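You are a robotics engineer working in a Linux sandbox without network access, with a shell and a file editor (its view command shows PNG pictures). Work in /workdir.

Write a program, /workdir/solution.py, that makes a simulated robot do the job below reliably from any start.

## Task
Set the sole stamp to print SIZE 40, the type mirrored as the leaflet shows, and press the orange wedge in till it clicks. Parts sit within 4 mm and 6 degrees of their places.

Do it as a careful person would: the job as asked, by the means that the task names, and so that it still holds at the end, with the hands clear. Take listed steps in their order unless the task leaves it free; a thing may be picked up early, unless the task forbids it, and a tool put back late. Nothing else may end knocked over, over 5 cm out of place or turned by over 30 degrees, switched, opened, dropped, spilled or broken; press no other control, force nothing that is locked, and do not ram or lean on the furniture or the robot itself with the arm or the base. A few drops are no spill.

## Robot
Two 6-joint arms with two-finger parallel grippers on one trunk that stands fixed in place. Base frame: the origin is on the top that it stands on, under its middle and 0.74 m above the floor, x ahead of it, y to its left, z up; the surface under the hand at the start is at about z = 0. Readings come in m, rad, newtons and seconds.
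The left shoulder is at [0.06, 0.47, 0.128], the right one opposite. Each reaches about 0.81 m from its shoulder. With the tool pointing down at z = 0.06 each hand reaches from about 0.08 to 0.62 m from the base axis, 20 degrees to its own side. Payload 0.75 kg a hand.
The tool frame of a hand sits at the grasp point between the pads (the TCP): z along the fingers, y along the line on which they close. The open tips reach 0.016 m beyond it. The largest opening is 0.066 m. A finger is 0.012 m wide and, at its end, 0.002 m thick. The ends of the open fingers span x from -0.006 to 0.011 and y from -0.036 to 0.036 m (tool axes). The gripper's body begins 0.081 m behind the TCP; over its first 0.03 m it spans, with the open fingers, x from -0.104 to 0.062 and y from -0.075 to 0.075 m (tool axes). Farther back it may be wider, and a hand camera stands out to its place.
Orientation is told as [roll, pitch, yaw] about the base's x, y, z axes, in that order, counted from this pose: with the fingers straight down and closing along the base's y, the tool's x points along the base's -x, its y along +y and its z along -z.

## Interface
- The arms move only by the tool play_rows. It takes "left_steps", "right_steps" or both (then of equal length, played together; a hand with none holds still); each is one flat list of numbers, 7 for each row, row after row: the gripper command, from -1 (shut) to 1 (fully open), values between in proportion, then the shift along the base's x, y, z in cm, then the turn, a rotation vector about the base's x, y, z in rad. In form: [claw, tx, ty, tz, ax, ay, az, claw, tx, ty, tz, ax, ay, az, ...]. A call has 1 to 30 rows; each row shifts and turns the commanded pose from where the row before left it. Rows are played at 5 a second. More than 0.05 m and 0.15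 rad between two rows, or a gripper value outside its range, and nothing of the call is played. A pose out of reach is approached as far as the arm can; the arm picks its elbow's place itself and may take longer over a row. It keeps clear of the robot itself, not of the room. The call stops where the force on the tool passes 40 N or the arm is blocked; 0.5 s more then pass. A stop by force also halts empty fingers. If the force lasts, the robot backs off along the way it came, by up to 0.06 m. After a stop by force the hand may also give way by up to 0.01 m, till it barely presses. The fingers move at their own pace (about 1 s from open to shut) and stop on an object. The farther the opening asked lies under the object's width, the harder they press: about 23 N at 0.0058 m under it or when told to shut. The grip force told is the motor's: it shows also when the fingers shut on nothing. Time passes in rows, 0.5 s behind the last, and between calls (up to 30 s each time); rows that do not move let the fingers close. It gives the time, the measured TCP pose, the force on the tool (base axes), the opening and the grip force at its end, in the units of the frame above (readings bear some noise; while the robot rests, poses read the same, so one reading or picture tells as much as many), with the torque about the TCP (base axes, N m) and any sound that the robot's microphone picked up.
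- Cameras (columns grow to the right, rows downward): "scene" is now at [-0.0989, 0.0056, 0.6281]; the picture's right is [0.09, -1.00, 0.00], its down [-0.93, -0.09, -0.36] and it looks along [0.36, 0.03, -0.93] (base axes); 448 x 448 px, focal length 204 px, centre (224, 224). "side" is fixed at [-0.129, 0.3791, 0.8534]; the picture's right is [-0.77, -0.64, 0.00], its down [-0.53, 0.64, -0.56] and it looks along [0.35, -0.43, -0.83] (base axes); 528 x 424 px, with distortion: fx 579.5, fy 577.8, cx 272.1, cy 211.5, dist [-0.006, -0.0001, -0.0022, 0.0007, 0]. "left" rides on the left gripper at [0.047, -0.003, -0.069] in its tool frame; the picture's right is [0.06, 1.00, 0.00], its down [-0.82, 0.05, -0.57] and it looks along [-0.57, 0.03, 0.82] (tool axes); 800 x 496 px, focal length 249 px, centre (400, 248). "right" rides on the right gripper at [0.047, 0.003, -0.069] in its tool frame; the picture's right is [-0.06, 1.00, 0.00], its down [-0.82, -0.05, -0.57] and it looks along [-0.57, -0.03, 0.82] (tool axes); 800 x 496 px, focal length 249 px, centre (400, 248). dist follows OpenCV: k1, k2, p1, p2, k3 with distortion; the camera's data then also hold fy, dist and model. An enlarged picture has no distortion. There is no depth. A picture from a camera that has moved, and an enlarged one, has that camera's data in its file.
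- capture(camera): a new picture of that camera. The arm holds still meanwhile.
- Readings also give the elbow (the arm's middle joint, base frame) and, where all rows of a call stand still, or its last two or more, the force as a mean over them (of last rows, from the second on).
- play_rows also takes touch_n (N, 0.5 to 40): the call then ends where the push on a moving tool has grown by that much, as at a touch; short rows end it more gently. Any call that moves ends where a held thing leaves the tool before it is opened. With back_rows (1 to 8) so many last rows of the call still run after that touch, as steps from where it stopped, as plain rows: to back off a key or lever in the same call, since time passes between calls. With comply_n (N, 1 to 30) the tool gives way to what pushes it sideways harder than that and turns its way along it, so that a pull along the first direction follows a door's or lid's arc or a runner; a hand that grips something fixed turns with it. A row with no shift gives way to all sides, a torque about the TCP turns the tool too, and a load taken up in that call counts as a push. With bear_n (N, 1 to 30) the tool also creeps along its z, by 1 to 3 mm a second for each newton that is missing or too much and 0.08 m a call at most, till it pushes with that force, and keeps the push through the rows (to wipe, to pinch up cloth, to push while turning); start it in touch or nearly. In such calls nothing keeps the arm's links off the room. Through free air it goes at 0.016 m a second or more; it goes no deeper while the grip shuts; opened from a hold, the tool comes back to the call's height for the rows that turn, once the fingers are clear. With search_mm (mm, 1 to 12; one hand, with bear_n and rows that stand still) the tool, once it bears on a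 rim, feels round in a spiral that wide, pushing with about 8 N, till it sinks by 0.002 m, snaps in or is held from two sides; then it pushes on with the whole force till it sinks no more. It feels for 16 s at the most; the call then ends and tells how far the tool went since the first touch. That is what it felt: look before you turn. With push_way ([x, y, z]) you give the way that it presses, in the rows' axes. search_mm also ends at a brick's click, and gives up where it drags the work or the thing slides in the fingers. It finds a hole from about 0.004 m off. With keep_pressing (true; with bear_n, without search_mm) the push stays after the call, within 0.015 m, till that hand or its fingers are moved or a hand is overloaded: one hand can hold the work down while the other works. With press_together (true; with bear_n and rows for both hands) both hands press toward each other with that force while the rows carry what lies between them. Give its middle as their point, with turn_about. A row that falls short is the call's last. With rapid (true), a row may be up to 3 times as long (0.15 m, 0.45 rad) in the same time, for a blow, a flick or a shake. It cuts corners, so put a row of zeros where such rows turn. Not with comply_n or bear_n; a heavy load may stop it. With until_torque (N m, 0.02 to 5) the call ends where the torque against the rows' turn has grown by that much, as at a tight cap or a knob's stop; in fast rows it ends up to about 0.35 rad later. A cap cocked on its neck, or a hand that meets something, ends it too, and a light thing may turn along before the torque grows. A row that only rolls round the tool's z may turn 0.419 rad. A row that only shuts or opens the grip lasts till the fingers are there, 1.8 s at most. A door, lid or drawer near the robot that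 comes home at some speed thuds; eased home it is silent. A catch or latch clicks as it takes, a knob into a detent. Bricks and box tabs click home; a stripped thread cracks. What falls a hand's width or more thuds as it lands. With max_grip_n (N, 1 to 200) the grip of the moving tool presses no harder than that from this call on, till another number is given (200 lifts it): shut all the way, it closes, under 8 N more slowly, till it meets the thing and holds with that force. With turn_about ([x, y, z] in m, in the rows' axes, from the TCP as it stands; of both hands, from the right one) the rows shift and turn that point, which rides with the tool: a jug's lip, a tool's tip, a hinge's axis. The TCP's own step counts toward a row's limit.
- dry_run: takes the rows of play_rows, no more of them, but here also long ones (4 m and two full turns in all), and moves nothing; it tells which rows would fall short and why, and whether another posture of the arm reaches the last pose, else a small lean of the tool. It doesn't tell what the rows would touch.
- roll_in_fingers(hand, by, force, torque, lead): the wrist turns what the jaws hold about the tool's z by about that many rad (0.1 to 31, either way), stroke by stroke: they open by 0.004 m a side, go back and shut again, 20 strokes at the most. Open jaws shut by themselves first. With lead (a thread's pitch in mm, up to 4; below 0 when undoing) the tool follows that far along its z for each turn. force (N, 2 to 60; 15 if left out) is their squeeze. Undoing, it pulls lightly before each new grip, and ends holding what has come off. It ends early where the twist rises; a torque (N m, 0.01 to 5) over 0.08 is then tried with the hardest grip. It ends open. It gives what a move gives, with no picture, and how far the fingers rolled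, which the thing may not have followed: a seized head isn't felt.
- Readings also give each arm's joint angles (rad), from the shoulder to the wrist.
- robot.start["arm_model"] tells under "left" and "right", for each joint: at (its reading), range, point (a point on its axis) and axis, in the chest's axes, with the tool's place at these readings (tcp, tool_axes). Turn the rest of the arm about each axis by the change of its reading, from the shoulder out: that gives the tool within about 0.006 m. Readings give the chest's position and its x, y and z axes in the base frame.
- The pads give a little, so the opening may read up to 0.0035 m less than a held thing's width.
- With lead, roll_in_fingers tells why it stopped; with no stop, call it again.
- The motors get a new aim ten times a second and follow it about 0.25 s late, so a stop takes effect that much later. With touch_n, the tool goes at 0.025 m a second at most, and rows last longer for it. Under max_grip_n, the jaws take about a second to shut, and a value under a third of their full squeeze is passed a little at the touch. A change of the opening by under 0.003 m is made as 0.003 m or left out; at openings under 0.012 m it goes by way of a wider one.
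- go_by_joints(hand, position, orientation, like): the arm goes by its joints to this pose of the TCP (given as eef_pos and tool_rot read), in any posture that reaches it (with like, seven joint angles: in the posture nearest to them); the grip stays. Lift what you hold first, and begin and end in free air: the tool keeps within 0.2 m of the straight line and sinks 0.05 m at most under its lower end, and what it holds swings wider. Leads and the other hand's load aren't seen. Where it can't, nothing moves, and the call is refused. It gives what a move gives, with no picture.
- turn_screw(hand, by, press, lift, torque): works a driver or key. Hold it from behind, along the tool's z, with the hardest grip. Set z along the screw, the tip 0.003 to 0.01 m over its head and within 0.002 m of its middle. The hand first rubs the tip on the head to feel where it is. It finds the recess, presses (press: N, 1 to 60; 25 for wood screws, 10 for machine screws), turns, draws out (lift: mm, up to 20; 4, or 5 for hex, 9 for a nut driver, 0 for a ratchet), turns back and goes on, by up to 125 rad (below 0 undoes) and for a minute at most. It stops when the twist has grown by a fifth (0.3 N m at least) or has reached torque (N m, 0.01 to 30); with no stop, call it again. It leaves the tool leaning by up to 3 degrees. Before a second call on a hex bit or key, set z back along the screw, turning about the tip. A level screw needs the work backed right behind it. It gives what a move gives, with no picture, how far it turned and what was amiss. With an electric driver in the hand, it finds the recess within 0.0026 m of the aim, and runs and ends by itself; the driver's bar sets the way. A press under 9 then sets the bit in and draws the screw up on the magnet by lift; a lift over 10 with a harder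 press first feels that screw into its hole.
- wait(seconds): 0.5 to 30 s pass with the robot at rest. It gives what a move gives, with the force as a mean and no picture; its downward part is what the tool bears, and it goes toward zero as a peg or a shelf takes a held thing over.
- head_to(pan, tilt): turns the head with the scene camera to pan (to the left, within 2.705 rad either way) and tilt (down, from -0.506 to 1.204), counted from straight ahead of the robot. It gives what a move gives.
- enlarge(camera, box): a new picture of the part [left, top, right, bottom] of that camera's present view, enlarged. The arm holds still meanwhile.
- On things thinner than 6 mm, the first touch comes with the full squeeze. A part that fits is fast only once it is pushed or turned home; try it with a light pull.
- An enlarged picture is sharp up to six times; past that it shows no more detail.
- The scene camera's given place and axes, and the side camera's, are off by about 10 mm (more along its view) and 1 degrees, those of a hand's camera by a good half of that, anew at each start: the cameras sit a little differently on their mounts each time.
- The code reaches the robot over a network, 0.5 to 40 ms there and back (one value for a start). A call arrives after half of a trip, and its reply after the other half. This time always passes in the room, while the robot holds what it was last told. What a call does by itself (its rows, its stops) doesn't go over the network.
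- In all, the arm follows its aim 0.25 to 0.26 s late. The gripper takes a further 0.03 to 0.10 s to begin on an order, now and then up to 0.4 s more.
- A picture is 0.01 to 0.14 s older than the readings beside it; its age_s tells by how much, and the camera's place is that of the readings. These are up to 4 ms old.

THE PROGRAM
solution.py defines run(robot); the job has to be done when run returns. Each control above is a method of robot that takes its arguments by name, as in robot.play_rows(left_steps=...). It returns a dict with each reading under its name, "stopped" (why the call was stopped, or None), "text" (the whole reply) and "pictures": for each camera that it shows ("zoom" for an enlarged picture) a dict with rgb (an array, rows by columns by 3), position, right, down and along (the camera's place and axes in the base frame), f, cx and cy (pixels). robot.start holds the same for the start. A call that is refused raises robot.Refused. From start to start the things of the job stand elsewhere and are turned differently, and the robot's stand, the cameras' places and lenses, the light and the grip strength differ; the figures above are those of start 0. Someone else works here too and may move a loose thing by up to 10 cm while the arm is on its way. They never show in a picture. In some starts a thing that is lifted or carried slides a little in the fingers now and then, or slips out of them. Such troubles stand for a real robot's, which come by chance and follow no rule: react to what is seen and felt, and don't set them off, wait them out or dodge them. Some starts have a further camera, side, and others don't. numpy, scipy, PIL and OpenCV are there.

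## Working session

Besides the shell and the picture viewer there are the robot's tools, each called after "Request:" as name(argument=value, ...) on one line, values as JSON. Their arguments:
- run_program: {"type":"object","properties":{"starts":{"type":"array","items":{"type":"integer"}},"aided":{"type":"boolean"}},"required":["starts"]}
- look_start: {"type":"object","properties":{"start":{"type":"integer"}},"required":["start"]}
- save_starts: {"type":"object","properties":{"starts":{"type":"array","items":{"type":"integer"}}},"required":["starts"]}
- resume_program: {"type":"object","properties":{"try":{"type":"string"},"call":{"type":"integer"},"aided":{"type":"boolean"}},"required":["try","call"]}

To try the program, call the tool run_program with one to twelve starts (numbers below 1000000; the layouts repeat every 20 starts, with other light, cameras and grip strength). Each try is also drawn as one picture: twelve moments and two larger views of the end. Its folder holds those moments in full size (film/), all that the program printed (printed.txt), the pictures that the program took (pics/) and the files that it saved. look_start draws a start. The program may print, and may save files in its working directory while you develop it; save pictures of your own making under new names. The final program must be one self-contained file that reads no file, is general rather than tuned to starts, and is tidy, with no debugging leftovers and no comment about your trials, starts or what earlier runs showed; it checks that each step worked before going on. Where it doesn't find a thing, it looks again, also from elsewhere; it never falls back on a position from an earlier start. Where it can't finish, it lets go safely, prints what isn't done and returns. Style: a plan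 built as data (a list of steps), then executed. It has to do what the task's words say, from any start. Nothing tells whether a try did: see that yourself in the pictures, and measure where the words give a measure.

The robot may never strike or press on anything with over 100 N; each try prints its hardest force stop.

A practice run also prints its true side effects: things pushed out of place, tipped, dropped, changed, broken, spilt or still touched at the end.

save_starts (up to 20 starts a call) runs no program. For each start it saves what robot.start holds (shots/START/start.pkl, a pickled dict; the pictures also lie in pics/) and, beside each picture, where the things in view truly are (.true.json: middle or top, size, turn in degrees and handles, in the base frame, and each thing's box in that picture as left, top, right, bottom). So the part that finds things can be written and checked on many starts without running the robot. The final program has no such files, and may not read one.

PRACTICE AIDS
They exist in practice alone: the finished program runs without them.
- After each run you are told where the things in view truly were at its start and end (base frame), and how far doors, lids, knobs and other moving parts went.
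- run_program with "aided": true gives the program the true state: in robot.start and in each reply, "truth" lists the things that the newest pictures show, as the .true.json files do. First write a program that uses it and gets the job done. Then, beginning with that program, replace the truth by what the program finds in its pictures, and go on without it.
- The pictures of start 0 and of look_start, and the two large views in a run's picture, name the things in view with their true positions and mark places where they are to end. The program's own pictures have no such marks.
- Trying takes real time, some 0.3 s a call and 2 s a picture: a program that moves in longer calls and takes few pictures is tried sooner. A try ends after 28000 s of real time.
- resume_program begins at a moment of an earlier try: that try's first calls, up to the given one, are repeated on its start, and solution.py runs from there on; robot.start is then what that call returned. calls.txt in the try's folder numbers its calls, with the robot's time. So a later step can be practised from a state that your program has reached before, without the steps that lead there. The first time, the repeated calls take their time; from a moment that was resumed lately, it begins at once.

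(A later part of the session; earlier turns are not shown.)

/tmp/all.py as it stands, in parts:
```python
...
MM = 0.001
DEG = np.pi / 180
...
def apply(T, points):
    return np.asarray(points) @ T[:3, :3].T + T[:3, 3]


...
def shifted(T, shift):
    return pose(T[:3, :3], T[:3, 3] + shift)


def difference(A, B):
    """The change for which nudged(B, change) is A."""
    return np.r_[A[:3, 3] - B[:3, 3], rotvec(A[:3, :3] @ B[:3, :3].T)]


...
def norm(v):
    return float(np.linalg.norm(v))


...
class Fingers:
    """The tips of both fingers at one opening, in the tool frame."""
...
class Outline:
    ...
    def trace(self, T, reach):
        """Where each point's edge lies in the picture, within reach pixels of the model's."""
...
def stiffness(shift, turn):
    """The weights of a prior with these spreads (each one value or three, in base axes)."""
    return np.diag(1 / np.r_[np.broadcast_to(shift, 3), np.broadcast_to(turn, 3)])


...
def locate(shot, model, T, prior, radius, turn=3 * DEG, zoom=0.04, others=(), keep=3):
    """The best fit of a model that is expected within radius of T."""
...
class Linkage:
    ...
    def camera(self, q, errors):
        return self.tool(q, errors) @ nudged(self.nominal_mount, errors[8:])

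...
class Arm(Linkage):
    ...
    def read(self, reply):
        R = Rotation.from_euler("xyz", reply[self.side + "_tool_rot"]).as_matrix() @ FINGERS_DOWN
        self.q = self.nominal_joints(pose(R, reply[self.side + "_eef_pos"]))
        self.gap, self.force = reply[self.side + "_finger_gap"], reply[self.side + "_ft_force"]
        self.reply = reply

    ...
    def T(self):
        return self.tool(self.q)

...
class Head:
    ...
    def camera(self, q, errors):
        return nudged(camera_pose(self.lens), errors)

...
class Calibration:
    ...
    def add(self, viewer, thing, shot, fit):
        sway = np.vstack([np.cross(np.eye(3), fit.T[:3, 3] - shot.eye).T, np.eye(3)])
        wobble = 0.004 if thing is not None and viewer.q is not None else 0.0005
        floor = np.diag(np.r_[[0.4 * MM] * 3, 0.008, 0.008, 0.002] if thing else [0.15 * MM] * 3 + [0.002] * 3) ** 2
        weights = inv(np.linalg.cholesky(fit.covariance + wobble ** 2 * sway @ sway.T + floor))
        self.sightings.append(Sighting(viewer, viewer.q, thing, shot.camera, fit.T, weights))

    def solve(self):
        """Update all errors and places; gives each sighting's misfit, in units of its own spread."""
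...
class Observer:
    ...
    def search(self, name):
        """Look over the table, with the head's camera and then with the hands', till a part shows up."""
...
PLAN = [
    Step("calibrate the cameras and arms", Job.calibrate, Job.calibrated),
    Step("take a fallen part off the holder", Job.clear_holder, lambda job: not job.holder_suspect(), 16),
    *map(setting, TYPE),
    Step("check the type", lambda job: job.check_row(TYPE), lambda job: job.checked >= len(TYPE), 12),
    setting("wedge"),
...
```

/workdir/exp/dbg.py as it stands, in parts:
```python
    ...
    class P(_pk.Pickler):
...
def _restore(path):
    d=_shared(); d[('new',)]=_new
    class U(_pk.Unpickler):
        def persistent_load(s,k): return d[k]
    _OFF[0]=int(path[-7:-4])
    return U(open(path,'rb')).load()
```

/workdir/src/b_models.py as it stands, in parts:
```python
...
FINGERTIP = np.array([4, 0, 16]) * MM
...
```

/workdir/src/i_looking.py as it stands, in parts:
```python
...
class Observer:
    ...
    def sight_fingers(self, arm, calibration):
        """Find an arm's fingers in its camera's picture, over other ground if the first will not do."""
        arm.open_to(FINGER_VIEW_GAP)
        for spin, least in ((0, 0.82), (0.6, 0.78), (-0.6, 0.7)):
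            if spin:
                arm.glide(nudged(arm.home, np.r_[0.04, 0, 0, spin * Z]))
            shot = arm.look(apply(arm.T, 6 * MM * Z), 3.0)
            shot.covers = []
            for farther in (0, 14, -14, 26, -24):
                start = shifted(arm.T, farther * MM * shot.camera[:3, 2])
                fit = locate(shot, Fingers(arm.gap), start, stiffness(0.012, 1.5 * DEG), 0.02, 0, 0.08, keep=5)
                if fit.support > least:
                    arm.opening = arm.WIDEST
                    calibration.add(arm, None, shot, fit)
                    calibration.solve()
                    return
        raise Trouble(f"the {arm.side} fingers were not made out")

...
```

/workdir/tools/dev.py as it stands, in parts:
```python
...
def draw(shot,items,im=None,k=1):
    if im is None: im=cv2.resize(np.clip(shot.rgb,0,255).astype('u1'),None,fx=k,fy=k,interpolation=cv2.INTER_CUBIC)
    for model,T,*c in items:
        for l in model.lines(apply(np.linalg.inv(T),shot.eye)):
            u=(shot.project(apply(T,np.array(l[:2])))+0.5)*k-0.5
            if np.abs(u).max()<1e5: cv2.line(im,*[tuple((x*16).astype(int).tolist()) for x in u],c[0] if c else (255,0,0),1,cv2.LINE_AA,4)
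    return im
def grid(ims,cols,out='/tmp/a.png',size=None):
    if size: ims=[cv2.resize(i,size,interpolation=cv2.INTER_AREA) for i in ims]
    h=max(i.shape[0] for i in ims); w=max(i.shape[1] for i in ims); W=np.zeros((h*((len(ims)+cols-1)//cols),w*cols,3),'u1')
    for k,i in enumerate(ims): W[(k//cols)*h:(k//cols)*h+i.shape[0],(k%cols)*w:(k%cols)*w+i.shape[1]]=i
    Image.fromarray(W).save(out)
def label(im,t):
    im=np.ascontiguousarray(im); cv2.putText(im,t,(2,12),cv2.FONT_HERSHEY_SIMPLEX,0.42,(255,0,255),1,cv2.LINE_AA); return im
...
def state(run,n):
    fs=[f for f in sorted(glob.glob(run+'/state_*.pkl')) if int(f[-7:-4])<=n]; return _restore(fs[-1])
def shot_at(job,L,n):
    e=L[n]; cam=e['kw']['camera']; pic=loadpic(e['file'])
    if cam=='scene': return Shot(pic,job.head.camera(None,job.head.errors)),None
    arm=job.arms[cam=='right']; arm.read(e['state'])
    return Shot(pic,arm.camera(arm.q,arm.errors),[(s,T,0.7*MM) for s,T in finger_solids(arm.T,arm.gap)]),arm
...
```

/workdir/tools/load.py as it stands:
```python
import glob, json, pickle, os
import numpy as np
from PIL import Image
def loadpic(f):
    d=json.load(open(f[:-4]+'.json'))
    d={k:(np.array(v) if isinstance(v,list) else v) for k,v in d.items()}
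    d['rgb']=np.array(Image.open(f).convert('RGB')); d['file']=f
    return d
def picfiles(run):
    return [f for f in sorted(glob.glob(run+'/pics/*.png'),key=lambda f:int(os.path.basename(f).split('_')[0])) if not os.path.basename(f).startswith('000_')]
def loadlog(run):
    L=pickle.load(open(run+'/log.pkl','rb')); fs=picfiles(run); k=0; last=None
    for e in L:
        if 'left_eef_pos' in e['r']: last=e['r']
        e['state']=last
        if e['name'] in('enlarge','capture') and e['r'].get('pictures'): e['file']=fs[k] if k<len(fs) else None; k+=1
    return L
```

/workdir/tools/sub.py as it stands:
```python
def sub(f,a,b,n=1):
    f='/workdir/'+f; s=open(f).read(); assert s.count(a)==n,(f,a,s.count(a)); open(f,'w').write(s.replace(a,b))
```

```bash
cd /workdir; sed -n 110,260p src/d_arm.py; cat exp/e6.py; cat exp/rec.py
```

```text
    STIFFNESS = np.array([50, 230, 200, 12, 37, 12])

    def __init__(self, robot, side):
        start = robot.start
        super().__init__(np.array(start["chest position"]) + start["arm_model"][side]["point"][1])
        self.robot, self.side = robot, side
        self.home = pose(FINGERS_DOWN, self.shoulder * (1, 0.9, 0) + (0.16, 0, 0.28))
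        self.read(start)
        self.lens = start["pictures"][side]
        self.nominal_mount = inv(self.frames(self.q)[1]) @ camera_pose(self.lens)
        self.opening, self.held_width, self.clicks, self.caution = self.WIDEST, None, 0, 0.0
        self.aim, self.aim_known = self.frames(self.q - self.sag(self.q))[1], True
        self.lag = np.column_stack([np.zeros(6), self.SLACK])
        self.lag_variance = np.array([np.diag([0.01, 0.3 * slack]) ** 2 for slack in self.SLACK])

    def read(self, reply):
        R = Rotation.from_euler("xyz", reply[self.side + "_tool_rot"]).as_matrix() @ FINGERS_DOWN
        self.q = self.nominal_joints(pose(R, reply[self.side + "_eef_pos"]))
        self.gap, self.force = reply[self.side + "_finger_gap"], reply[self.side + "_ft_force"]
        self.reply = reply

    @property
    def T(self):
        return self.tool(self.q)

    def sag(self, q):
        return np.r_[0, (0.043, 0.022) * self.levers(q), 0, 0, 0]

    def play(self, aims):
        """Command these tool poses, one to a row."""
        aims = [T for ends in itertools.pairwise([self.aim, *aims]) for T in steps_between(*ends, 0.048, 0.145)]
        for first in range(0, len(aims), 30):
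            rows, batch = [], aims[first:first + 30]
            for before, after in itertools.pairwise([self.aim, *batch]):
                step = difference(after, before)
                rows += [2 * self.opening / self.WIDEST - 1, *(100 * step[:3]), *step[3:]]
            self.read(self.robot.play_rows(**{self.side + "_steps": [float(v) for v in rows]}))
            self.aim = batch[-1]
            self.clicks += bool(re.search("heard:.*(snap|click)", self.reply["text"]))
            if self.reply["stopped"]:
                self.aim, self.aim_known = self.frames(self.q)[1], False
                raise Trouble(f"the {self.side} arm stopped: {self.reply['stopped']}")
            if short := re.search(self.side + SHORTFALL, self.reply["text"]):
                asked = batch[int(short[1]) - 1]
                ways = unit(difference(self.frames(self.q - self.sag(self.q))[1], asked).reshape(2, 3))
                self.aim = nudged(asked, np.r_[ways[0] * float(short[2]), ways[1] * float(short[3])])
                self.caution = min(self.caution + 4 * MM, 10 * MM)
                raise Trouble(f"the {self.side} arm fell short of its aim")
            if self.held_width and not -4.5 * MM < self.gap - self.held_width < 2 * MM:
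                raise Trouble(f"the {self.side} fingers do not hold their load as they should")

    def push(self, force):
        """Press the fingertips down so much harder; each joint gets its share, so that they do not swerve."""
        tips = [apply(self.tool(self.q + 1e-4 * change), FINGERTIP)[2] for change in np.eye(6)]
        lead = force * (apply(self.T, FINGERTIP)[2] - tips) / 1e-4 / self.STIFFNESS
        aim = self.nominal_joints(self.aim)
        self.play([self.frames(aim + share * lead)[1] for share in (0.35, 0.7, 1, 1, 1)])

    def back_off(self, height):
        """Draw the fingertips up to a height, after a stop."""
        start = self.q
        height = max(height, apply(self.T, FINGERTIP)[2] + 15 * MM)
        for _ in range(3):
            rise = height - apply(self.T, FINGERTIP)[2]
            if rise > 3 * MM:
                self.play([shifted(self.aim, step * Z) for step in np.arange(8 * MM, rise + 20 * MM, 8 * MM)])
        self.infer_aim(start)

    def infer_aim(self, start):
        """Work out the commanded pose from where the arm has come to rest in free air, coming from start."""
        sense = np.sign(self.q - start) * (np.abs(self.q - start) > 2 * self.STILL)
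        self.aim = self.frames(self.q - self.sag(self.q) + self.lag[:, 0] + self.lag[:, 1] * sense)[1]
        self.aim_known = True
        self.lag_variance[:, 0, 0] += 0.005 ** 2

    def follow(self, path, free=True):
        """Go through these joint readings; in free air, learn from the end how the joints lag."""
        start, reached, sense, aims = self.q, self.q, np.zeros(6), []
        for q in path:
            moves = np.abs(q - reached) > np.where(sense * (q - reached) > 0, 0, self.STILL)
            sense = np.where(moves, np.sign(q - reached), sense)
            reached = np.where(moves, q, reached)
            aims.append(reached - self.sag(q) + self.lag[:, 0] + self.lag[:, 1] * sense)
        self.play([self.frames(aim)[1] for aim in aims])
        if free and not close_to(self.T, self.tool(path[-1]), 20 * MM, 0.1):
            self.infer_aim(start)
        elif free:
            self.learn(aims[-1] + self.sag(self.q) - self.q, sense, self.q - start)

    def learn(self, lags, sense, moved):
        """A Kalman step for each joint: it lags by a bias plus its slack in the way that it went."""
        self.lag_variance[:, 0, 0] += (0.012 * min(norm(moved), 1)) ** 2 + 0.0005 ** 2
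        for j, (lag, P) in enumerate(zip(self.lag, self.lag_variance)):
            H = np.array([1, sense[j]])
            surprise = np.clip(lags[j] - H @ lag, -0.025, 0.025)
            if sense[j] and (moved[j] * sense[j] > 2 * self.STILL[j] or surprise * sense[j] > 0):
                gain = P @ H / (H @ P @ H + self.SCATTER[j] ** 2)
                lag += gain * surprise
                P -= np.outer(gain, H @ P)
        self.lag[:, 1] = np.clip(self.lag[:, 1], 0.3 * self.SLACK, 2.2 * self.SLACK)

    def glide(self, goal, step=6 * MM, free=True):
        """Move the tool along a straight line."""
        path = self.line(self.T, goal, step)
        if path is None:
            raise Trouble(f"the {self.side} arm cannot reach along its way")
        self.follow(path + path[-1:], free)

    def settle(self, goal, sideways=1 * MM, upward=1.5 * MM, tries=3):
        """Glide to a pose, and again while the tool is farther from it than this."""
        for _ in range(tries):
            miss = self.miss(goal)
            if norm(miss[:2]) < sideways and abs(miss[2]) < upward and norm(miss[3:]) < 1.5 * DEG:
                break
            self.glide(goal)

    def miss(self, goal):
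        return difference(self.T @ pose(p=FINGERTIP), goal @ pose(p=FINGERTIP))

    def open_to(self, opening, held_width=None):
        """Move the fingers; with held_width, every move from here on checks that they hold something so wide."""
        self.opening, self.held_width = min(opening, self.WIDEST), held_width
        self.play([self.aim] * 2)

    def look(self, point, zoom):
        """A picture of the hand's camera, enlarged round a point, with the fingers as its covers."""
        covers = [(solid, T, 0.7 * MM) for solid, T in finger_solids(self.T, self.gap)]
        return enlarged(self.robot, self.side, self.lens, self.camera(self.q, self.errors), point, zoom, covers)


class Head:
    """The scene camera, turned to the work, with the errors of its given pose."""

    ERROR_SPREAD = np.r_[[0.012] * 3, [1 * DEG] * 3]
    q = None

    def __init__(self, robot, pan, tilt):
        self.robot = robot
        robot.head_to(pan=pan, tilt=tilt)
        self.lens = robot.capture(camera="scene")["pictures"]["scene"]
        self.errors = np.zeros(6)

    def camera(self, q, errors):
        return nudged(camera_pose(self.lens), errors)

    def look(self, point, half_angle):
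        zoom = np.clip(np.shape(self.lens["rgb"])[0] / (2 * half_angle * self.lens["f"]), 1, 6)
        return enlarged(self.robot, "scene", self.lens, self.camera(None, self.errors), point, zoom)
_run=run; _att=attempt; _NT=[0]; _LIMIT=[9]
def attempt(job,action):
    _dump(job); ok=_att(job,action); _NT[0]+=ok is not None
    if _NT[0]>=_LIMIT[0]: raise RuntimeError('too many troubles')
    return ok
def run(robot):
    robot=_REC[0]=Recorder(robot); t0=_time.process_time()
    try: _run(robot)
    except Exception: print(_tb.format_exc()[-700:])
    finally: _finish(robot); print('cpu',round(_time.process_time()-t0))


import pickle as _pickle
_CAP=[620]
class Recorder:
    def __init__(s,robot):
        s._r=robot; s.start=robot.start; s.Refused=robot.Refused; s.log=[]; s.tag=None; s._add('start',{},robot.start)
    def _add(s,name,kw,r):
        d={k:v for k,v in r.items() if k!='pictures'}
        d['pictures']={c:{k:v for k,v in p.items() if k!='rgb'} for c,p in r.get('pictures',{}).items()}
        s.log.append(dict(n=len(s.log),name=name,kw=kw,r=d,tag=s.tag))
    def __getattr__(s,name):
        f=getattr(s._r,name)
        def call(**kw):
            if len(s.log)>_CAP[0]: raise RuntimeError('call cap')
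            r=f(**kw); s._add(name,kw,r); return r
        return call
    def save(s,**extra):
        _pickle.dump(s.log,open('log.pkl','wb'))
        if extra: _pickle.dump(extra,open('extra.pkl','wb'))
```

```bash
cd /workdir; cat > /tmp/t1.py <<'EOF'
exec(open('/workdir/tools/dev.py').read())
run='runs/040_start140'
L=loadlog(run); job=state(run,0)
ims=[]
for n in (7,29,51):
    shot,arm=shot_at(job,L,n); shot.covers=[]
    for farther in (0, 14, -14, 26, -24):
        start = shifted(arm.T, farther * MM * shot.camera[:3, 2])
        fit = locate(shot, Fingers(arm.gap), start, stiffness(0.012, 1.5 * DEG), 0.02, 0, 0.08, keep=5)
        print(n,farther,round(fit.support,2),difference(fit.T,arm.T)*1000)
        if farther in (0,14,-14): ims.append(label(draw(shot,[(Fingers(arm.gap),fit.T)]),f'{n} {farther} {fit.support:.2f}'))
grid(ims,3,size=(480,298))
EOF
python3 /tmp/t1.py
```

```text
7 0 0.83 [  8.31   2.55  -2.91 -22.86   4.12 -77.98]
7 14 0.97 [ 13.31   0.02 -15.42  -0.52   4.04 -17.63]
7 -14 0.85 [  5.13  -0.1    5.38  -1.2    2.43 -21.32]
7 26 0.97 [ 13.31   0.02 -15.42  -0.52   4.04 -17.63]
7 -24 0.66 [-5.17  5.39 21.64 28.35  8.48 46.88]
29 0 0.83 [  8.07   3.33  -2.79 -21.53   0.78 -79.05]
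29 14 0.98 [ 13.57   1.03 -15.16  -0.3    3.34 -17.51]
29 -14 0.85 [  5.     0.55   5.47  -1.73   1.06 -21.84]
29 26 0.98 [ 13.57   1.03 -15.16  -0.29   3.35 -17.5 ]
29 -24 0.73 [  -1.47    7.09   18.63  -51.23    8.86 -188.52]
51 0 0.82 [  8.14   3.23  -2.8  -20.06   3.38 -77.58]
51 14 0.98 [ 13.66   0.99 -15.07  -0.17   3.41 -17.52]
51 -14 0.84 [  4.98   0.45   5.49  -0.88   1.52 -21.38]
51 26 0.98 [ 13.66   0.99 -15.07  -0.16   3.42 -17.51]
51 -24 0.61 [-5.25  5.64 21.08 22.3  30.24  3.58]
```

```bash
cd /workdir; cat > /tmp/t2.py <<'EOF'
exec(open('/workdir/tools/dev.py').read())
import re,time
from multiprocessing import Pool
def one(run):
    out=[]
    try:
        L=loadlog(run); job=state(run,0)
    except Exception as e: return [f'{run} {e}']
    for l in open(run+'/trace.txt'):
        m=re.match(r'\[(\d+)\] sight (\w+) fingers ([\d.]+)',l)
        if not m: continue
        n=int(m[1]); shot,arm=shot_at(job,L,n); shot.covers=[]
        t=time.process_time(); fits=[]
        for farther in (0, 14, -14, 26, -24):
            start = shifted(arm.T, farther * MM * shot.camera[:3, 2])
            fits.append(locate(shot, Fingers(arm.gap), start, stiffness(0.012, 1.5 * DEG), 0.02, 0, 0.08, keep=5))
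        best=max(fits,key=lambda f:f.support); first=next((f for f in fits if f.support>0.82),fits[0])
        out.append(f'{run[5:]} {m[2]} {m[3]} '+' '.join(f'{f.support:.2f}' for f in fits)+f' d {norm(best.T[:3,3]-first.T[:3,3])/MM:.1f} t {time.process_time()-t:.1f} {difference(best.T,arm.T)[:3]*1000}')
    return out
runs=sorted(glob.glob('runs/03[379]_*')+glob.glob('runs/040_*'))
with Pool(4) as p:
    for o in p.imap(one,runs): print('\n'.join(o))
EOF
nproc; OMP_NUM_THREADS=1 OPENBLAS_NUM_THREADS=1 python3 /tmp/t2.py
```

```text
2
033_start100 left 0.99 0.99 0.99 0.79 0.99 0.83 d 0.0 t 0.7 [ -0.09  -1.68 -12.14]
033_start100 right 0.99 0.99 0.99 0.82 0.99 0.82 d 0.0 t 0.6 [ 2.1   3.66 -2.03]
033_start101 left 0.99 0.99 0.99 0.99 0.99 0.85 d 0.0 t 0.6 [-1.27  0.11  6.65]
033_start101 right 0.99 0.99 0.99 0.99 0.99 0.82 d 0.0 t 0.5 [ 2.03 -4.08  3.3 ]
033_start102 left 0.96 0.96 0.96 0.96 0.96 0.81 d 0.0 t 0.5 [-0.3   1.29 -1.44]
033_start102 right 0.98 0.98 0.98 0.98 0.98 0.83 d 0.0 t 0.6 [-4.85 -3.19  2.77]
033_start103 left 0.98 0.98 0.98 0.98 0.98 0.80 d 0.0 t 0.6 [ 0.05 -1.88 -0.58]
033_start103 right 0.98 0.98 0.98 0.98 0.98 0.81 d 0.0 t 0.8 [-1.08 -1.09 -0.41]
033_start104 left 0.98 0.98 0.98 0.80 0.98 0.84 d 0.0 t 0.7 [ 1.34 -3.07 -6.65]
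033_start104 right 0.98 0.98 0.98 0.98 0.98 0.81 d 0.0 t 0.7 [-6.37  1.39  6.45]
033_start105 left 0.97 0.97 0.97 0.97 0.97 0.97 d 0.0 t 0.7 [-10.    -2.15   7.27]
033_start105 right 0.99 0.99 0.99 0.99 0.99 0.99 d 0.0 t 0.5 [-8.86 -0.93 16.3 ]
033_start106 left 0.98 0.98 0.98 0.98 0.98 0.68 d 0.0 t 0.7 [-3.73  2.   -5.96]
033_start106 right 0.98 0.98 0.98 0.98 0.98 0.83 d 0.0 t 0.5 [ 4.99 -4.23 -1.01]
033_start107 left 0.97 0.97 0.97 0.97 0.97 0.80 d 0.0 t 0.7 [-0.78  5.89  3.  ]
033_start107 right 0.98 0.98 0.98 0.98 0.98 0.77 d 0.0 t 0.6 [-1.99  2.01  9.18]
033_start108 left 0.99 0.99 0.69 0.99 0.99 0.80 d 0.0 t 0.8 [-2.11  1.08  4.33]
033_start108 right 0.99 0.99 0.99 0.99 0.99 0.79 d 0.0 t 0.9 [-2.07 -3.47  0.74]
033_start109 left 0.98 0.98 0.98 0.98 0.98 0.82 d 0.0 t 0.6 [2.18 0.39 7.16]
033_start109 right 0.99 0.99 0.99 0.77 0.43 0.83 d 0.0 t 0.8 [-1.18  1.88 -7.32]
033_start110 left 0.99 0.99 0.99 0.81 0.99 0.72 d 0.0 t 0.8 [ 4.99 -6.36 -3.74]
033_start110 right 0.99 0.99 0.99 0.99 0.99 0.81 d 0.0 t 0.6 [-1.89 -4.74  4.91]
033_start111 left 0.91 0.91 0.91 0.79 0.90 0.79 d 0.0 t 0.8 [ 0.52  1.41 -3.96]
033_start111 right 0.99 0.99 0.99 0.83 0.99 0.63 d 0.0 t 0.6 [  7.47   0.96 -13.27]
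037_start112 left 0.99 0.99 0.99 0.99 0.99 0.81 d 0.0 t 0.6 [-2.99 -0.9  -0.8 ]
037_start112 right 0.98 0.98 0.98 0.81 0.98 0.81 d 0.0 t 0.6 [ 1.81 -1.5  -4.07]
037_start113 left 0.99 0.99 0.99 0.99 0.99 0.80 d 0.0 t 0.6 [ 2.23 -6.29 -0.67]
037_start113 right 0.98 0.98 0.98 0.81 0.98 0.80 d 0.0 t 0.5 [ 5.31  3.91 -4.08]
037_start114 left 0.98 0.98 0.98 0.98 0.98 0.80 d 0.0 t 0.6 [-4.33 -4.4   3.05]
037_start114 right 0.99 0.99 0.99 0.99 0.81 0.81 d 0.0 t 0.6 [-2.96 11.    6.99]
037_start115 left 0.97 0.97 0.97 0.82 0.97 0.45 d 0.0 t 0.7 [16.31 -0.84 -3.71]
037_start115 right 0.98 0.98 0.98 0.84 0.98 0.71 d 0.0 t 0.6 [ 7.4  -5.67 -6.6 ]
037_start116 left 0.98 0.98 0.98 0.98 0.98 0.80 d 0.0 t 0.6 [ 4.15 -6.74  2.18]
037_start116 right 0.94 0.94 0.94 0.94 0.94 0.94 d 0.0 t 0.5 [-8.96  2.64  8.61]
037_start117 left 0.98 0.98 0.98 0.98 0.98 0.98 d 0.0 t 0.6 [-7.46  1.22 14.98]
037_start117 right 0.97 0.97 0.97 0.97 0.97 0.80 d 0.0 t 0.7 [-5.54  1.32  4.43]
037_start118 left 0.99 0.99 0.99 0.99 0.99 0.82 d 0.0 t 0.5 [0.61 4.29 2.67]
037_start118 right 0.98 0.98 0.98 0.98 0.98 0.80 d 0.0 t 0.5 [ 8.11  2.51 -1.47]
037_start119 left 0.98 0.98 0.98 0.80 0.98 0.81 d 0.0 t 0.6 [ 5.06 -1.74 -3.68]
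037_start119 right 0.98 0.98 0.98 0.81 0.98 0.83 d 0.0 t 0.6 [ 2.39 -0.19 -5.95]
037_start120 left 0.98 0.98 0.98 0.98 0.98 0.79 d 0.0 t 0.7 [ 1.24 -9.15  2.23]
037_start120 right 0.99 0.99 0.99 0.82 0.99 0.81 d 0.0 t 0.6 [ 3.99  0.26 -0.19]
037_start121 left 0.99 0.99 0.99 0.81 0.99 0.81 d 0.0 t 0.6 [ 4.71 -0.55 -6.21]
037_start121 right 0.98 0.98 0.98 0.98 0.98 0.78 d 0.0 t 0.6 [0.99 4.75 3.99]
037_start122 left 0.98 0.98 0.98 0.98 0.98 0.80 d 0.0 t 0.7 [ 1.3  -4.71  4.34]
037_start122 right 0.99 0.99 0.99 0.99 0.99 0.82 d 0.0 t 0.6 [-3.17 -4.28 -1.71]
037_start123 left 0.97 0.97 0.97 0.82 0.97 0.84 d 0.0 t 0.5 [ 8.91  2.83 -5.58]
037_start123 right 0.99 0.99 0.99 0.99 0.99 0.99 d 0.0 t 0.5 [-5.45  3.06  9.15]
039_start124 left 0.98 0.98 0.98 0.98 0.98 0.82 d 0.0 t 0.6 [-5.87  0.02  2.41]
039_start124 right 0.98 0.98 0.98 0.98 0.98 0.79 d 0.0 t 0.7 [-1.16 -4.21 -0.45]
039_start125 left 0.98 0.98 0.98 0.98 0.98 0.85 d 0.0 t 0.5 [-2.26 -3.53 -4.64]
039_start125 right 0.99 0.99 0.99 0.99 0.99 0.81 d 0.0 t 0.6 [ 4.66 -0.91  8.21]
039_start126 left 0.98 0.98 0.98 0.81 0.98 0.81 d 0.0 t 0.6 [ 5.5  -1.49 -9.4 ]
039_start126 right 0.99 0.99 0.99 0.81 0.99 0.81 d 0.0 t 0.6 [  1.34  -5.51 -11.3 ]
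039_start127 left 0.98 0.98 0.98 0.80 0.98 0.81 d 0.0 t 0.6 [ 3.6   2.61 -5.26]
039_start127 right 0.98 0.98 0.98 0.82 0.98 0.82 d 0.0 t 0.6 [ 5.55 -1.32 -6.75]
039_start128 left 0.99 0.99 0.99 0.99 0.99 0.99 d 0.0 t 0.7 [-5.68  1.98 15.08]
039_start128 right 0.95 0.95 0.95 0.83 0.95 0.79 d 0.0 t 0.7 [ 0.58  3.14 -1.46]
039_start129 left 0.96 0.96 0.96 0.96 0.96 0.96 d 0.0 t 0.6 [-1.13  1.76 10.76]
039_start129 right 0.97 0.97 0.97 0.97 0.97 0.82 d 0.0 t 0.6 [-1.76 -0.76  2.27]
039_start130 left 0.99 0.99 0.99 0.82 0.99 0.82 d 0.0 t 0.6 [ 3.88  3.93 -8.15]
039_start130 right 0.99 0.99 0.99 0.99 0.99 0.82 d 0.0 t 0.6 [-1.33 -2.84  2.19]
039_start131 left 0.99 0.99 0.99 0.99 0.54 0.80 d 0.0 t 0.7 [-3.9   7.69  2.  ]
039_start131 right 0.98 0.98 0.98 0.98 0.98 0.80 d 0.0 t 0.6 [-6.43 -2.82 -3.71]
039_start132 left 0.99 0.99 0.99 0.81 0.99 0.81 d 0.0 t 0.7 [ 2.56  1.35 -6.65]
039_start132 right 0.99 0.99 0.99 0.99 0.99 0.80 d 0.0 t 0.7 [-4.44 -2.57  4.57]
039_start133 left 0.99 0.99 0.99 0.99 0.99 0.80 d 0.0 t 0.7 [-2.26  2.89 -3.42]
039_start133 right 0.98 0.98 0.98 0.81 0.98 0.81 d 0.0 t 0.6 [ 6.88 -1.45 -2.34]
039_start134 left 0.98 0.98 0.98 0.98 0.41 0.77 d 0.0 t 0.8 [-8.63 -0.22 -1.22]
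039_start134 right 0.98 0.98 0.98 0.98 0.98 0.78 d 0.0 t 0.6 [-1.44  1.71  3.77]
039_start137 left 0.98 0.98 0.98 0.98 0.71 0.81 d 0.0 t 0.6 [-0.31 -3.13  2.39]
039_start137 right 0.99 0.99 0.99 0.99 0.98 0.80 d 0.0 t 0.7 [ 0.25 -2.17 -2.45]
040_start135 left 0.98 0.98 0.98 0.98 0.98 0.83 d 0.0 t 0.6 [ 2.65 -1.45 -0.74]
040_start135 right 0.99 0.99 0.99 0.99 0.99 0.81 d 0.0 t 0.6 [-6.69  2.17  5.62]
040_start136 left 0.97 0.97 0.97 0.97 0.97 0.84 d 0.0 t 0.6 [0.16 2.56 5.8 ]
040_start136 right 0.99 0.99 0.99 0.82 0.99 0.82 d 0.0 t 0.6 [ 0.25  3.79 -3.65]
040_start138 left 0.99 0.99 0.99 0.99 0.99 0.81 d 0.0 t 0.6 [0.46 3.96 3.25]
040_start138 right 0.98 0.98 0.98 0.98 0.98 0.80 d 0.0 t 0.8 [-7.71 -1.72  3.85]
040_start139 left 0.98 0.98 0.98 0.81 0.98 0.81 d 0.0 t 0.5 [ 6.91 -0.15 -9.44]
040_start139 right 0.99 0.99 0.99 0.99 0.68 0.80 d 0.0 t 0.7 [-3.21  3.41  5.71]
040_start140 left 0.83 0.83 0.97 0.85 0.97 0.66 d 13.7 t 0.6 [ 13.31   0.02 -15.42]
040_start140 left 0.83 0.83 0.98 0.85 0.98 0.73 d 13.7 t 0.6 [ 13.57   1.03 -15.16]
040_start140 left 0.98 0.82 0.98 0.84 0.98 0.61 d 0.0 t 0.6 [ 13.66   0.99 -15.07]
040_start140 right 0.99 0.99 0.99 0.99 0.99 0.76 d 0.0 t 0.6 [-4.4   1.87  5.69]
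040_start141 left 0.99 0.99 0.99 0.81 0.99 0.83 d 0.0 t 0.5 [ 5.38  0.04 -9.32]
040_start141 right 0.98 0.98 0.98 0.80 0.98 0.79 d 0.0 t 0.7 [11.04 -0.86 -1.97]
040_start142 left 0.98 0.98 0.98 0.83 0.98 0.67 d 0.0 t 0.6 [11.51 -0.83 -5.52]
040_start142 right 0.99 0.99 0.99 0.99 0.99 0.79 d 0.0 t 0.7 [-1.03  1.6   7.67]
040_start143 left 0.98 0.98 0.98 0.83 0.98 0.83 d 0.0 t 0.5 [ 7.96  4.59 -5.53]
040_start143 right 0.98 0.98 0.98 0.83 0.98 0.83 d 0.0 t 0.6 [ 7.54 -0.14 -8.08]
040_start144 left 0.98 0.98 0.98 0.80 0.98 0.59 d 0.0 t 0.7 [ 8.86 -5.75 -7.68]
040_start144 right 0.97 0.97 0.97 0.80 0.97 0.59 d 0.0 t 0.6 [10.53  5.38 -6.54]
040_start145 left 0.96 0.96 0.96 0.96 0.96 0.77 d 0.0 t 0.7 [-5.6   3.01  2.45]
040_start145 right 0.98 0.98 0.98 0.98 0.98 0.80 d 0.0 t 0.5 [-1.87  1.25  2.51]
040_start146 left 0.98 0.98 0.98 0.84 0.98 0.82 d 0.0 t 0.5 [ 4.36  1.48 -6.56]
040_start146 right 0.98 0.98 0.98 0.98 0.98 0.72 d 0.0 t 0.6 [-3.64  3.44  0.7 ]
040_start147 left 0.97 0.97 0.40 0.97 0.39 0.97 d 0.0 t 0.7 [-11.45   0.97   7.88]
040_start147 right 0.99 0.99 0.99 0.99 0.99 0.99 d 0.0 t 0.5 [-5.17 -3.12 10.57]
```

```bash
cd /workdir; cat > /tmp/e.py <<'EOF'
exec(open('/workdir/tools/sub.py').read())
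sub('src/i_looking.py','''        for spin, least in ((0, 0.82), (0.6, 0.78), (-0.6, 0.7)):''','''        for spin, least in ((0, 0.87), (0.6, 0.85), (-0.6, 0.7)):''')
sub('src/i_looking.py','''            for farther in (0, 14, -14, 26, -24):
                start = shifted(arm.T, farther * MM * shot.camera[:3, 2])
                fit = locate(shot, Fingers(arm.gap), start, stiffness(0.012, 1.5 * DEG), 0.02, 0, 0.08, keep=5)
                if fit.support > least:
                    arm.opening = arm.WIDEST
                    calibration.add(arm, None, shot, fit)
                    calibration.solve()
                    return
''','''            starts = [shifted(arm.T, farther * MM * shot.camera[:3, 2]) for farther in (0, 14, -14, 26, -24)]
            fit = max((locate(shot, Fingers(arm.gap), start, stiffness(0.012, 1.5 * DEG), 0.02, 0, 0.08, keep=5)
                       for start in starts), key=lambda fit: fit.support)
            if fit.support > least:
                arm.opening = arm.WIDEST
                calibration.add(arm, None, shot, fit)
                calibration.solve()
                return
''')
EOF
python3 /tmp/e.py; cat > /tmp/t1.py <<'EOF'
exec(open('/workdir/tools/dev.py').read())
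run='runs/040_start145'
L=loadlog(run); 
ims=[label(np.array(Image.open(L[n]['file']).convert('RGB')),str(n)) for n in (172,174,184,200)]
grid(ims,2)
for n in range(170,185):
    r=L[n]['state']; print(n,L[n]['name'],r['clock'],np.array(r['right_eef_pos'])*1000,r['right_finger_gap'],r['right_ft_force'],[l for l in L[n]['r'].get('text','').split('\n') if 'heard' in l or 'stop' in l.lower()])
EOF
python3 /tmp/t1.py
```

```text
170 play_rows 420.6 [ 159.4 -175.4   91.4] 0.0211 [-0.8, -0.8, -4.7] []
171 play_rows 424.2 [215.5  34.2  92.3] 0.0211 [-4.5, -13.1, -2.2] []
172 enlarge 424.2 [215.5  34.2  92.3] 0.0211 [-4.5, -13.1, -2.2] []
173 play_rows 426.5 [218.5  34.7  61.9] 0.0211 [0.1, -0.9, 1.7] []
174 enlarge 426.5 [218.5  34.7  61.9] 0.0211 [0.1, -0.9, 1.7] []
175 play_rows 427.8 [219.4  31.3  62.2] 0.0211 [4.0, 13.7, -0.5] []
176 play_rows 428.7 [218.6  32.2  62.7] 0.0211 [0.5, 1.8, -4.5] []
177 play_rows 429.6 [219.1  31.8  65.3] 0.0211 [3.1, 11.2, -2.4] []
178 play_rows 431.6 [218.7  33.3  51.9] 0.0211 [0.0, 0.8, 2.8] []
179 play_rows 432.5 [219.4  33.1  49.6] 0.0211 [-2.3, -4.7, 0.3] []
180 play_rows 434.2 [223.   31.   49.6] 0.0211 [3.6, 13.7, -2.5] []
181 play_rows 435.3 [222.7  31.2  49.6] 0.0211 [-2.9, -12.7, -1.1] []
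182 play_rows 436.5 [223.1  32.3  51.1] 0.032 [-4.2, -12.1, -1.5] []
183 play_rows 438.4 [223.   32.1  83.5] 0.032 [-0.8, 0.6, -4.5] []
184 enlarge 438.4 [223.   32.1  83.5] 0.032 [-0.8, 0.6, -4.5] []
```

View /tmp/a.png

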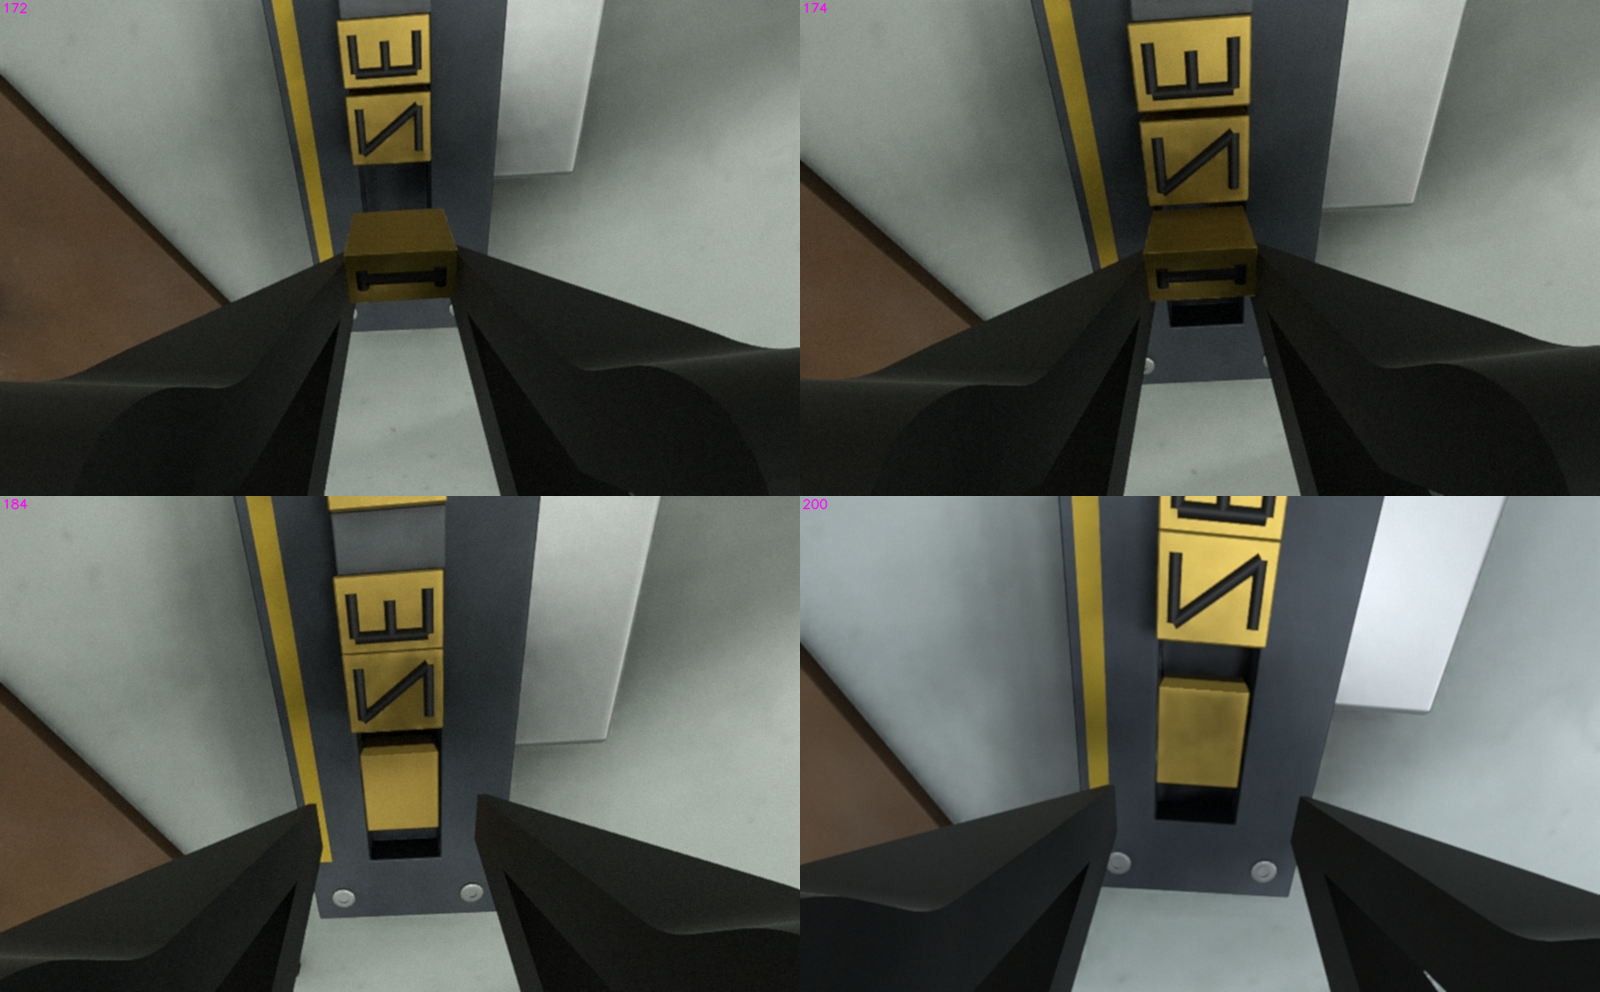

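```bash
cd /workdir; cat > /tmp/t3.py <<'EOF'
exec(open('/workdir/tools/dev.py').read())
import re
rows=[]
for run in sorted(glob.glob('runs/037_*')+glob.glob('runs/039_*')+glob.glob('runs/040_*')):
    L=pickle.load(open(run+'/log.pkl','rb')); T=open(run+'/trace.txt').read().split('\n')
    fs=sorted(glob.glob(run+'/state_*.pkl')); job=_restore(fs[-1]); hx=job.world.holder.T[:3,0]
    name=None
    for k,l in enumerate(T):
        m=re.match(r'\[(\d+)\] PLAN (\w+) (\w+) (\w+)',l)
        if m: name,side,kind=m[2],m[3],m[4]
        m=re.match(r'\[(\d+)\]   gap [\d.]+ asked 32',l)
        if m and kind=='slot' and name!='wedge' and 'contact' in T[k-1] and 'contact' in T[k-2]:
            n=int(m[1]); arm=job.arms[side=='right']; P=[]
            for j in (n-3,n-2,n-1,n):
                arm.read(L[j]['r']); P.append(apply(arm.T,FINGERTIP))
            d=np.diff(P,axis=0)/MM
            ins=next((x for x in T[k+1:k+6] if f' {name} ' in x and 'inholder' in x),'')
            mm=re.search(r'inholder \[ *([-\d.]+)',ins)
            miss=np.array([float(v) for v in re.search(r'miss \[(.*?)\]',T[k-2])[1].split()])[:3]
            rows.append((name,run[-3:],d[0]@hx,miss@hx,d[1]@hx,d[1][2],d[2]@hx,d[2][2],float(mm[1]) if mm else np.nan,'BELIED' in ins))
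for r in rows:
    if r[0] in('I','spacer'): print(r[0],r[1],' '.join(f'{v:6.1f}' for v in r[2:9]),r[9])
A=np.array([r[2:9] for r in rows]); print(len(A)); print(np.nanpercentile(A,[0,5,25,50,75,95,100],axis=0))
EOF
python3 /tmp/t3.py; grep -n "ENTRY_GAP\|SEAT_LIFT" src/*.py; grep -n "def free_span" -A14 src/h_planner.py; grep -n "class Holder" -A40 src/b_models.py
```

```text
spacer 112   -4.1    2.0    0.5   -1.5   -0.1    0.0    0.3 False
I 112   -3.3    2.7    1.2    1.1    0.1    0.1    1.8 False
spacer 113   -3.0    3.2   -0.2    0.3    1.4   -0.0    1.1 False
I 113   -7.5    1.1    0.4    0.6    0.1    0.1    0.4 False
spacer 114   -5.6    2.8    4.3    1.0    0.5   -0.1    4.8 False
I 114   -4.9    2.4    0.5   -0.3   -1.2   -0.6    0.4 False
spacer 115   -3.5    2.9    0.3   -1.5    0.9   -1.3    1.3 False
I 115   -3.8    3.2    0.8   -1.6    0.3    1.0    1.7 False
spacer 116   -4.1    3.2    0.3   -0.2   -0.1    0.0    1.2 False
I 116   -2.8    2.3    0.1   -1.3   -0.1    0.1    0.3 False
spacer 117   -6.1    2.3    2.2    0.0    1.0   -0.9    3.2 False
spacer 118   -3.7    2.3    0.4    0.1    0.8    0.1    0.2 False
I 118   -5.1    2.6    0.3   -1.1    0.6   -0.1    0.5 False
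spacer 119   -4.3    2.3    0.2   -1.0   -0.3    0.1    0.8 False
I 119   -2.9    2.2    0.2   -1.4   -0.4    1.4    0.6 False
spacer 120   -3.8    3.6   -0.0   -3.0   -0.1   -1.4    0.4 False
I 120   -3.8    2.8   -0.0   -1.5    0.7   -2.2    0.6 False
spacer 121   -3.8    2.9   -0.0    0.8   -0.1   -0.0    1.0 False
I 121   -4.4    2.7    0.7   -1.2    0.6   -0.0    1.1 False
spacer 122   -4.4    2.0   -0.1   -1.5    0.8   -0.6   -0.3 False
I 122   -6.0    2.4    0.4   -0.2   -0.0    0.0    0.7 False
spacer 123   -4.2    3.5    0.1   -1.6    0.2   -0.5    1.2 False
I 123   -4.8    2.3    0.1   -1.2    1.1   -3.0    0.4 False
spacer 124   -4.3    2.6    0.1   -0.1   -0.2    0.0    0.5 False
I 124   -5.1    2.6    1.3    1.6    0.7    0.4    2.4 False
spacer 125   -2.6    3.4    0.4   -3.7   -0.2   -0.5    1.5 False
I 125   -5.1    3.1    1.8   -1.0   -0.3   -1.2    2.6 False
spacer 126   -1.7    2.4    0.1   -1.5   -0.1    0.1    0.9 False
I 126   -5.2    1.6    0.4    1.4   -0.5    0.2    0.3 False
spacer 127   -4.4    2.4    0.5   -2.8   -0.2   -0.2    0.7 False
I 127   -5.4    1.5    2.0   -1.2    0.2   -0.7    2.5 False
spacer 128   -5.7    2.3    0.2   -3.2    0.4   -1.3    0.8 False
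I 128   -4.6    1.8    0.5   -3.4    0.5   -0.6    0.7 False
spacer 129   -4.6    3.1    0.3   -2.4   -0.0    0.1    1.0 False
I 129   -3.9    2.4    0.2   -1.1    0.4   -0.5    0.5 False
spacer 130   -5.7    2.1    2.3    0.1    0.1   -0.1    2.2 False
I 130   -3.6    2.4    1.7   -3.0    0.2   -0.5    1.5 False
spacer 131   -4.2    2.5    0.2   -0.9   -0.3   -0.4    0.5 False
I 131   -6.4    2.0    0.8    1.2    0.2    0.1    0.6 False
spacer 132   -4.6    2.5    0.3   -1.5    0.0    0.0    0.7 False
I 132   -6.3    2.5    0.8   -0.1    0.3    0.0    1.6 False
spacer 133   -4.7    2.5    0.2   -0.5    0.4   -0.2    0.9 False
I 133   -3.2    2.4   -0.0    0.0    0.4   -0.2    1.5 False
spacer 134   -4.4    2.6    1.2    0.9    0.1    0.6    2.1 False
I 134   -3.5    2.6   -0.1   -2.3   -0.4   -0.8    0.5 False
spacer 137   -4.3    2.3    0.2   -0.1    1.0    0.8    1.3 False
I 137   -5.4    2.5    1.5   -3.0    0.9   -0.0    1.6 False
spacer 135   -2.9    2.6    0.1   -1.5   -0.1   -0.5    0.2 False
I 135   -4.9    3.1    0.8   -2.0    0.5    0.5    1.5 False
spacer 136   -5.9    2.6    0.0    0.1    0.9   -0.0    0.8 False
I 136   -4.3    2.4    0.1   -0.4   -0.4   -0.5    0.3 False
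spacer 138   -5.2    2.8    0.4    0.6    1.3   -0.1    0.8 False
I 138   -6.5    2.4    0.3   -0.3    0.8    0.3    0.8 False
spacer 139   -4.1    2.5    0.0   -1.0   -0.2    0.1    1.6 False
I 139   -3.5    2.2   -0.1   -0.1    0.3    0.2    1.3 False
spacer 140   -3.6    3.6    0.4   -0.1    0.6   -0.2    2.4 False
I 140   -3.3    2.7   -0.1   -1.2    1.5   -0.0    0.5 False
spacer 141   -4.5    3.2    0.5    0.2   -0.0    0.2    1.4 False
I 141   -4.1    2.4    0.3   -1.6    0.9   -0.6    0.9 False
spacer 142   -4.7    2.5    0.5   -2.3    0.4   -1.0    0.9 False
I 142  -10.0    2.6    1.1    0.2   -0.0   -0.0    1.9 False
spacer 143   -3.5    3.6    0.6   -1.7    0.4   -0.7    1.9 False
I 143   -6.1    2.4    0.6   -4.7    0.8   -0.4    1.0 False
spacer 144   -3.6    2.5    0.3   -1.3   -0.4    0.1    0.6 False
I 144   -5.9    2.7    0.5    0.1    0.1    0.1    1.5 False
spacer 145   -4.2    2.9    0.4   -1.2    1.2   -1.8    1.1 False
I 145   -4.2    4.2    0.4   -0.0    0.2    1.5    2.6 True
I 145   -5.0    3.2    2.0   -1.9   -0.4    0.8    3.0 False
spacer 146   -6.1    1.6    0.3   -2.9    0.1    0.4    0.9 False
I 146   -3.6    2.5    0.3    1.3   -0.2    0.9    0.7 False
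spacer 147   -3.4    2.9    0.3   -2.5    1.0   -0.0    1.1 False
I 147   -5.4    1.2    1.3   -2.1    1.4   -0.1    1.4 False
251
[[-9.95  0.61 -0.21 -5.18 -1.51 -2.97 -1.5 ]
 [-6.3   1.82 -0.07 -3.39 -0.52 -1.55  0.3 ]
 [-5.    2.34  0.2  -2.06 -0.02 -0.47  0.7 ]
 [-4.17  2.57  0.44 -0.89  0.31 -0.    1.  ]
 [-3.48  2.96  0.87  0.09  0.71  0.18  1.7 ]
 [-2.62  3.44  1.86  1.51  1.38  0.78  2.6 ]
 [-0.4   4.19  4.27  2.49  2.96  3.87  5.5 ]]
src/h_planner.py:7:ENTRY_GAP, SEAT_LIFT, PAD_GIVE, PRESS_GAP = 4 * MM, 1.5 * MM, 1.5 * MM, 14 * MM
src/h_planner.py:166:            entry = shifted(seat, self.world.holder.T[:3, 0] * np.clip(high - low - size[0], 0, ENTRY_GAP))
src/h_planner.py:169:                if room(arm, self.obstacles, shifted(seat, SEAT_LIFT * Z) @ hold, [size[1] - 2 * PAD_GIVE]) < 1 * MM:
src/j_job.py:130:        entry = low + size[0] / 2 + np.clip((high - low - size[0]) / 2, 0, ENTRY_GAP)
src/j_job.py:141:        down = SEAT_LIFT - HOLDER.slot[2]
100:def free_span(world, piece):
101-    """The stretch of the slot that is left for a piece behind those that come before it."""
102-    earlier = ROW[:ROW.index(piece.model.name)]
103-    low, high = -HOLDER.slot[0], HOLDER.slot[0]
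104-    for other in world.in_slot():
105-        along = apply(world.in_holder(other), other.model.corners)[:, 0]
106-        if other.model.name in earlier:
107-            low = max(low, along.mean() + other.model.size[0] / 2)
108-        elif other is not piece:
109-            high = min(high, along.min())
110-    return low, high
111-
112-
113-class Planner:
114-    """Finds the next grip for one piece: straight into the slot, or first to a better place or side."""
107:class Holder:
108-    """The origin lies in the middle of the slot's mouth; the row runs along x and reads upright to y."""
109-
110-    height = 28 * MM
111-    slot = np.array([60.7, 11.75, 12.0]) * MM
112-    strip = block((-60, -29, 0), (60, -24, 0.5))
113-    plain_top = block((-66, -30, -1), (66, 30, 0))
114-    body = Body(box_corners((-85, -32, -26), (85, 32, 0)) * MM, DARK)
115-    tab = block((-30, 32, -26), (30, 62, -8))
116-    solids = [block((-85, -32, -28), (85, -11.75, 0)), block((-85, 11.75, -28), (85, 32, 0)),
117-              block((-85, -12, -28), (-60.7, 12, 0)), block((60.7, -12, -28), (85, 12, 0)),
118-              block((-61, -12, -28), (61, 12, -12)), tab]
119-
120-    def lines(self, eye):
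121-        lines = [line for line in self.body.lines(eye)
122-                 if not (eye[1] > 0 and max(line[0][2], line[1][2]) < -0.01 and min(line[0][1], line[1][1]) > 0)]
123-        lines += rectangle(self.strip.low[:2], self.strip.high[:2], self.strip.high[2], 0.5 * BRASS)
124-        for start, end, way, _ in rectangle(-self.slot[:2], self.slot[:2], 0):
125-            lines.append((start, end, way, DARK if unit(eye - start) @ way < -0.05 else None))
126-        return lines
127-
128-
129-class Board(Body):
130-    """The origin lies in the middle of its top."""
131-
132-    height = 8 * MM
133-
134-    def __init__(self):
135-        super().__init__(box_corners((-90, -85, -8), (90, 85, 0)) * MM, BROWN)
136-        self.solids = [self]
137-
138-
139-class Leaflet:
140-    """A sheet that leans back toward y from its foot, in the middle of which the origin lies."""
141-
142-    height = 0.0
143-    corners = np.array([(-210, 0, 7), (210, 0, 7), (210, 149, 265), (-210, 149, 265)]) * MM
144-    solids = [Solid(np.vstack([corners, corners * (1, 1, 0)]))]
145-
146-    def lines(self, eye):
147-        return [(self.corners[k - 1], self.corners[k], way, None) for k, way in enumerate((-X, -Y, X, Z))]
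```

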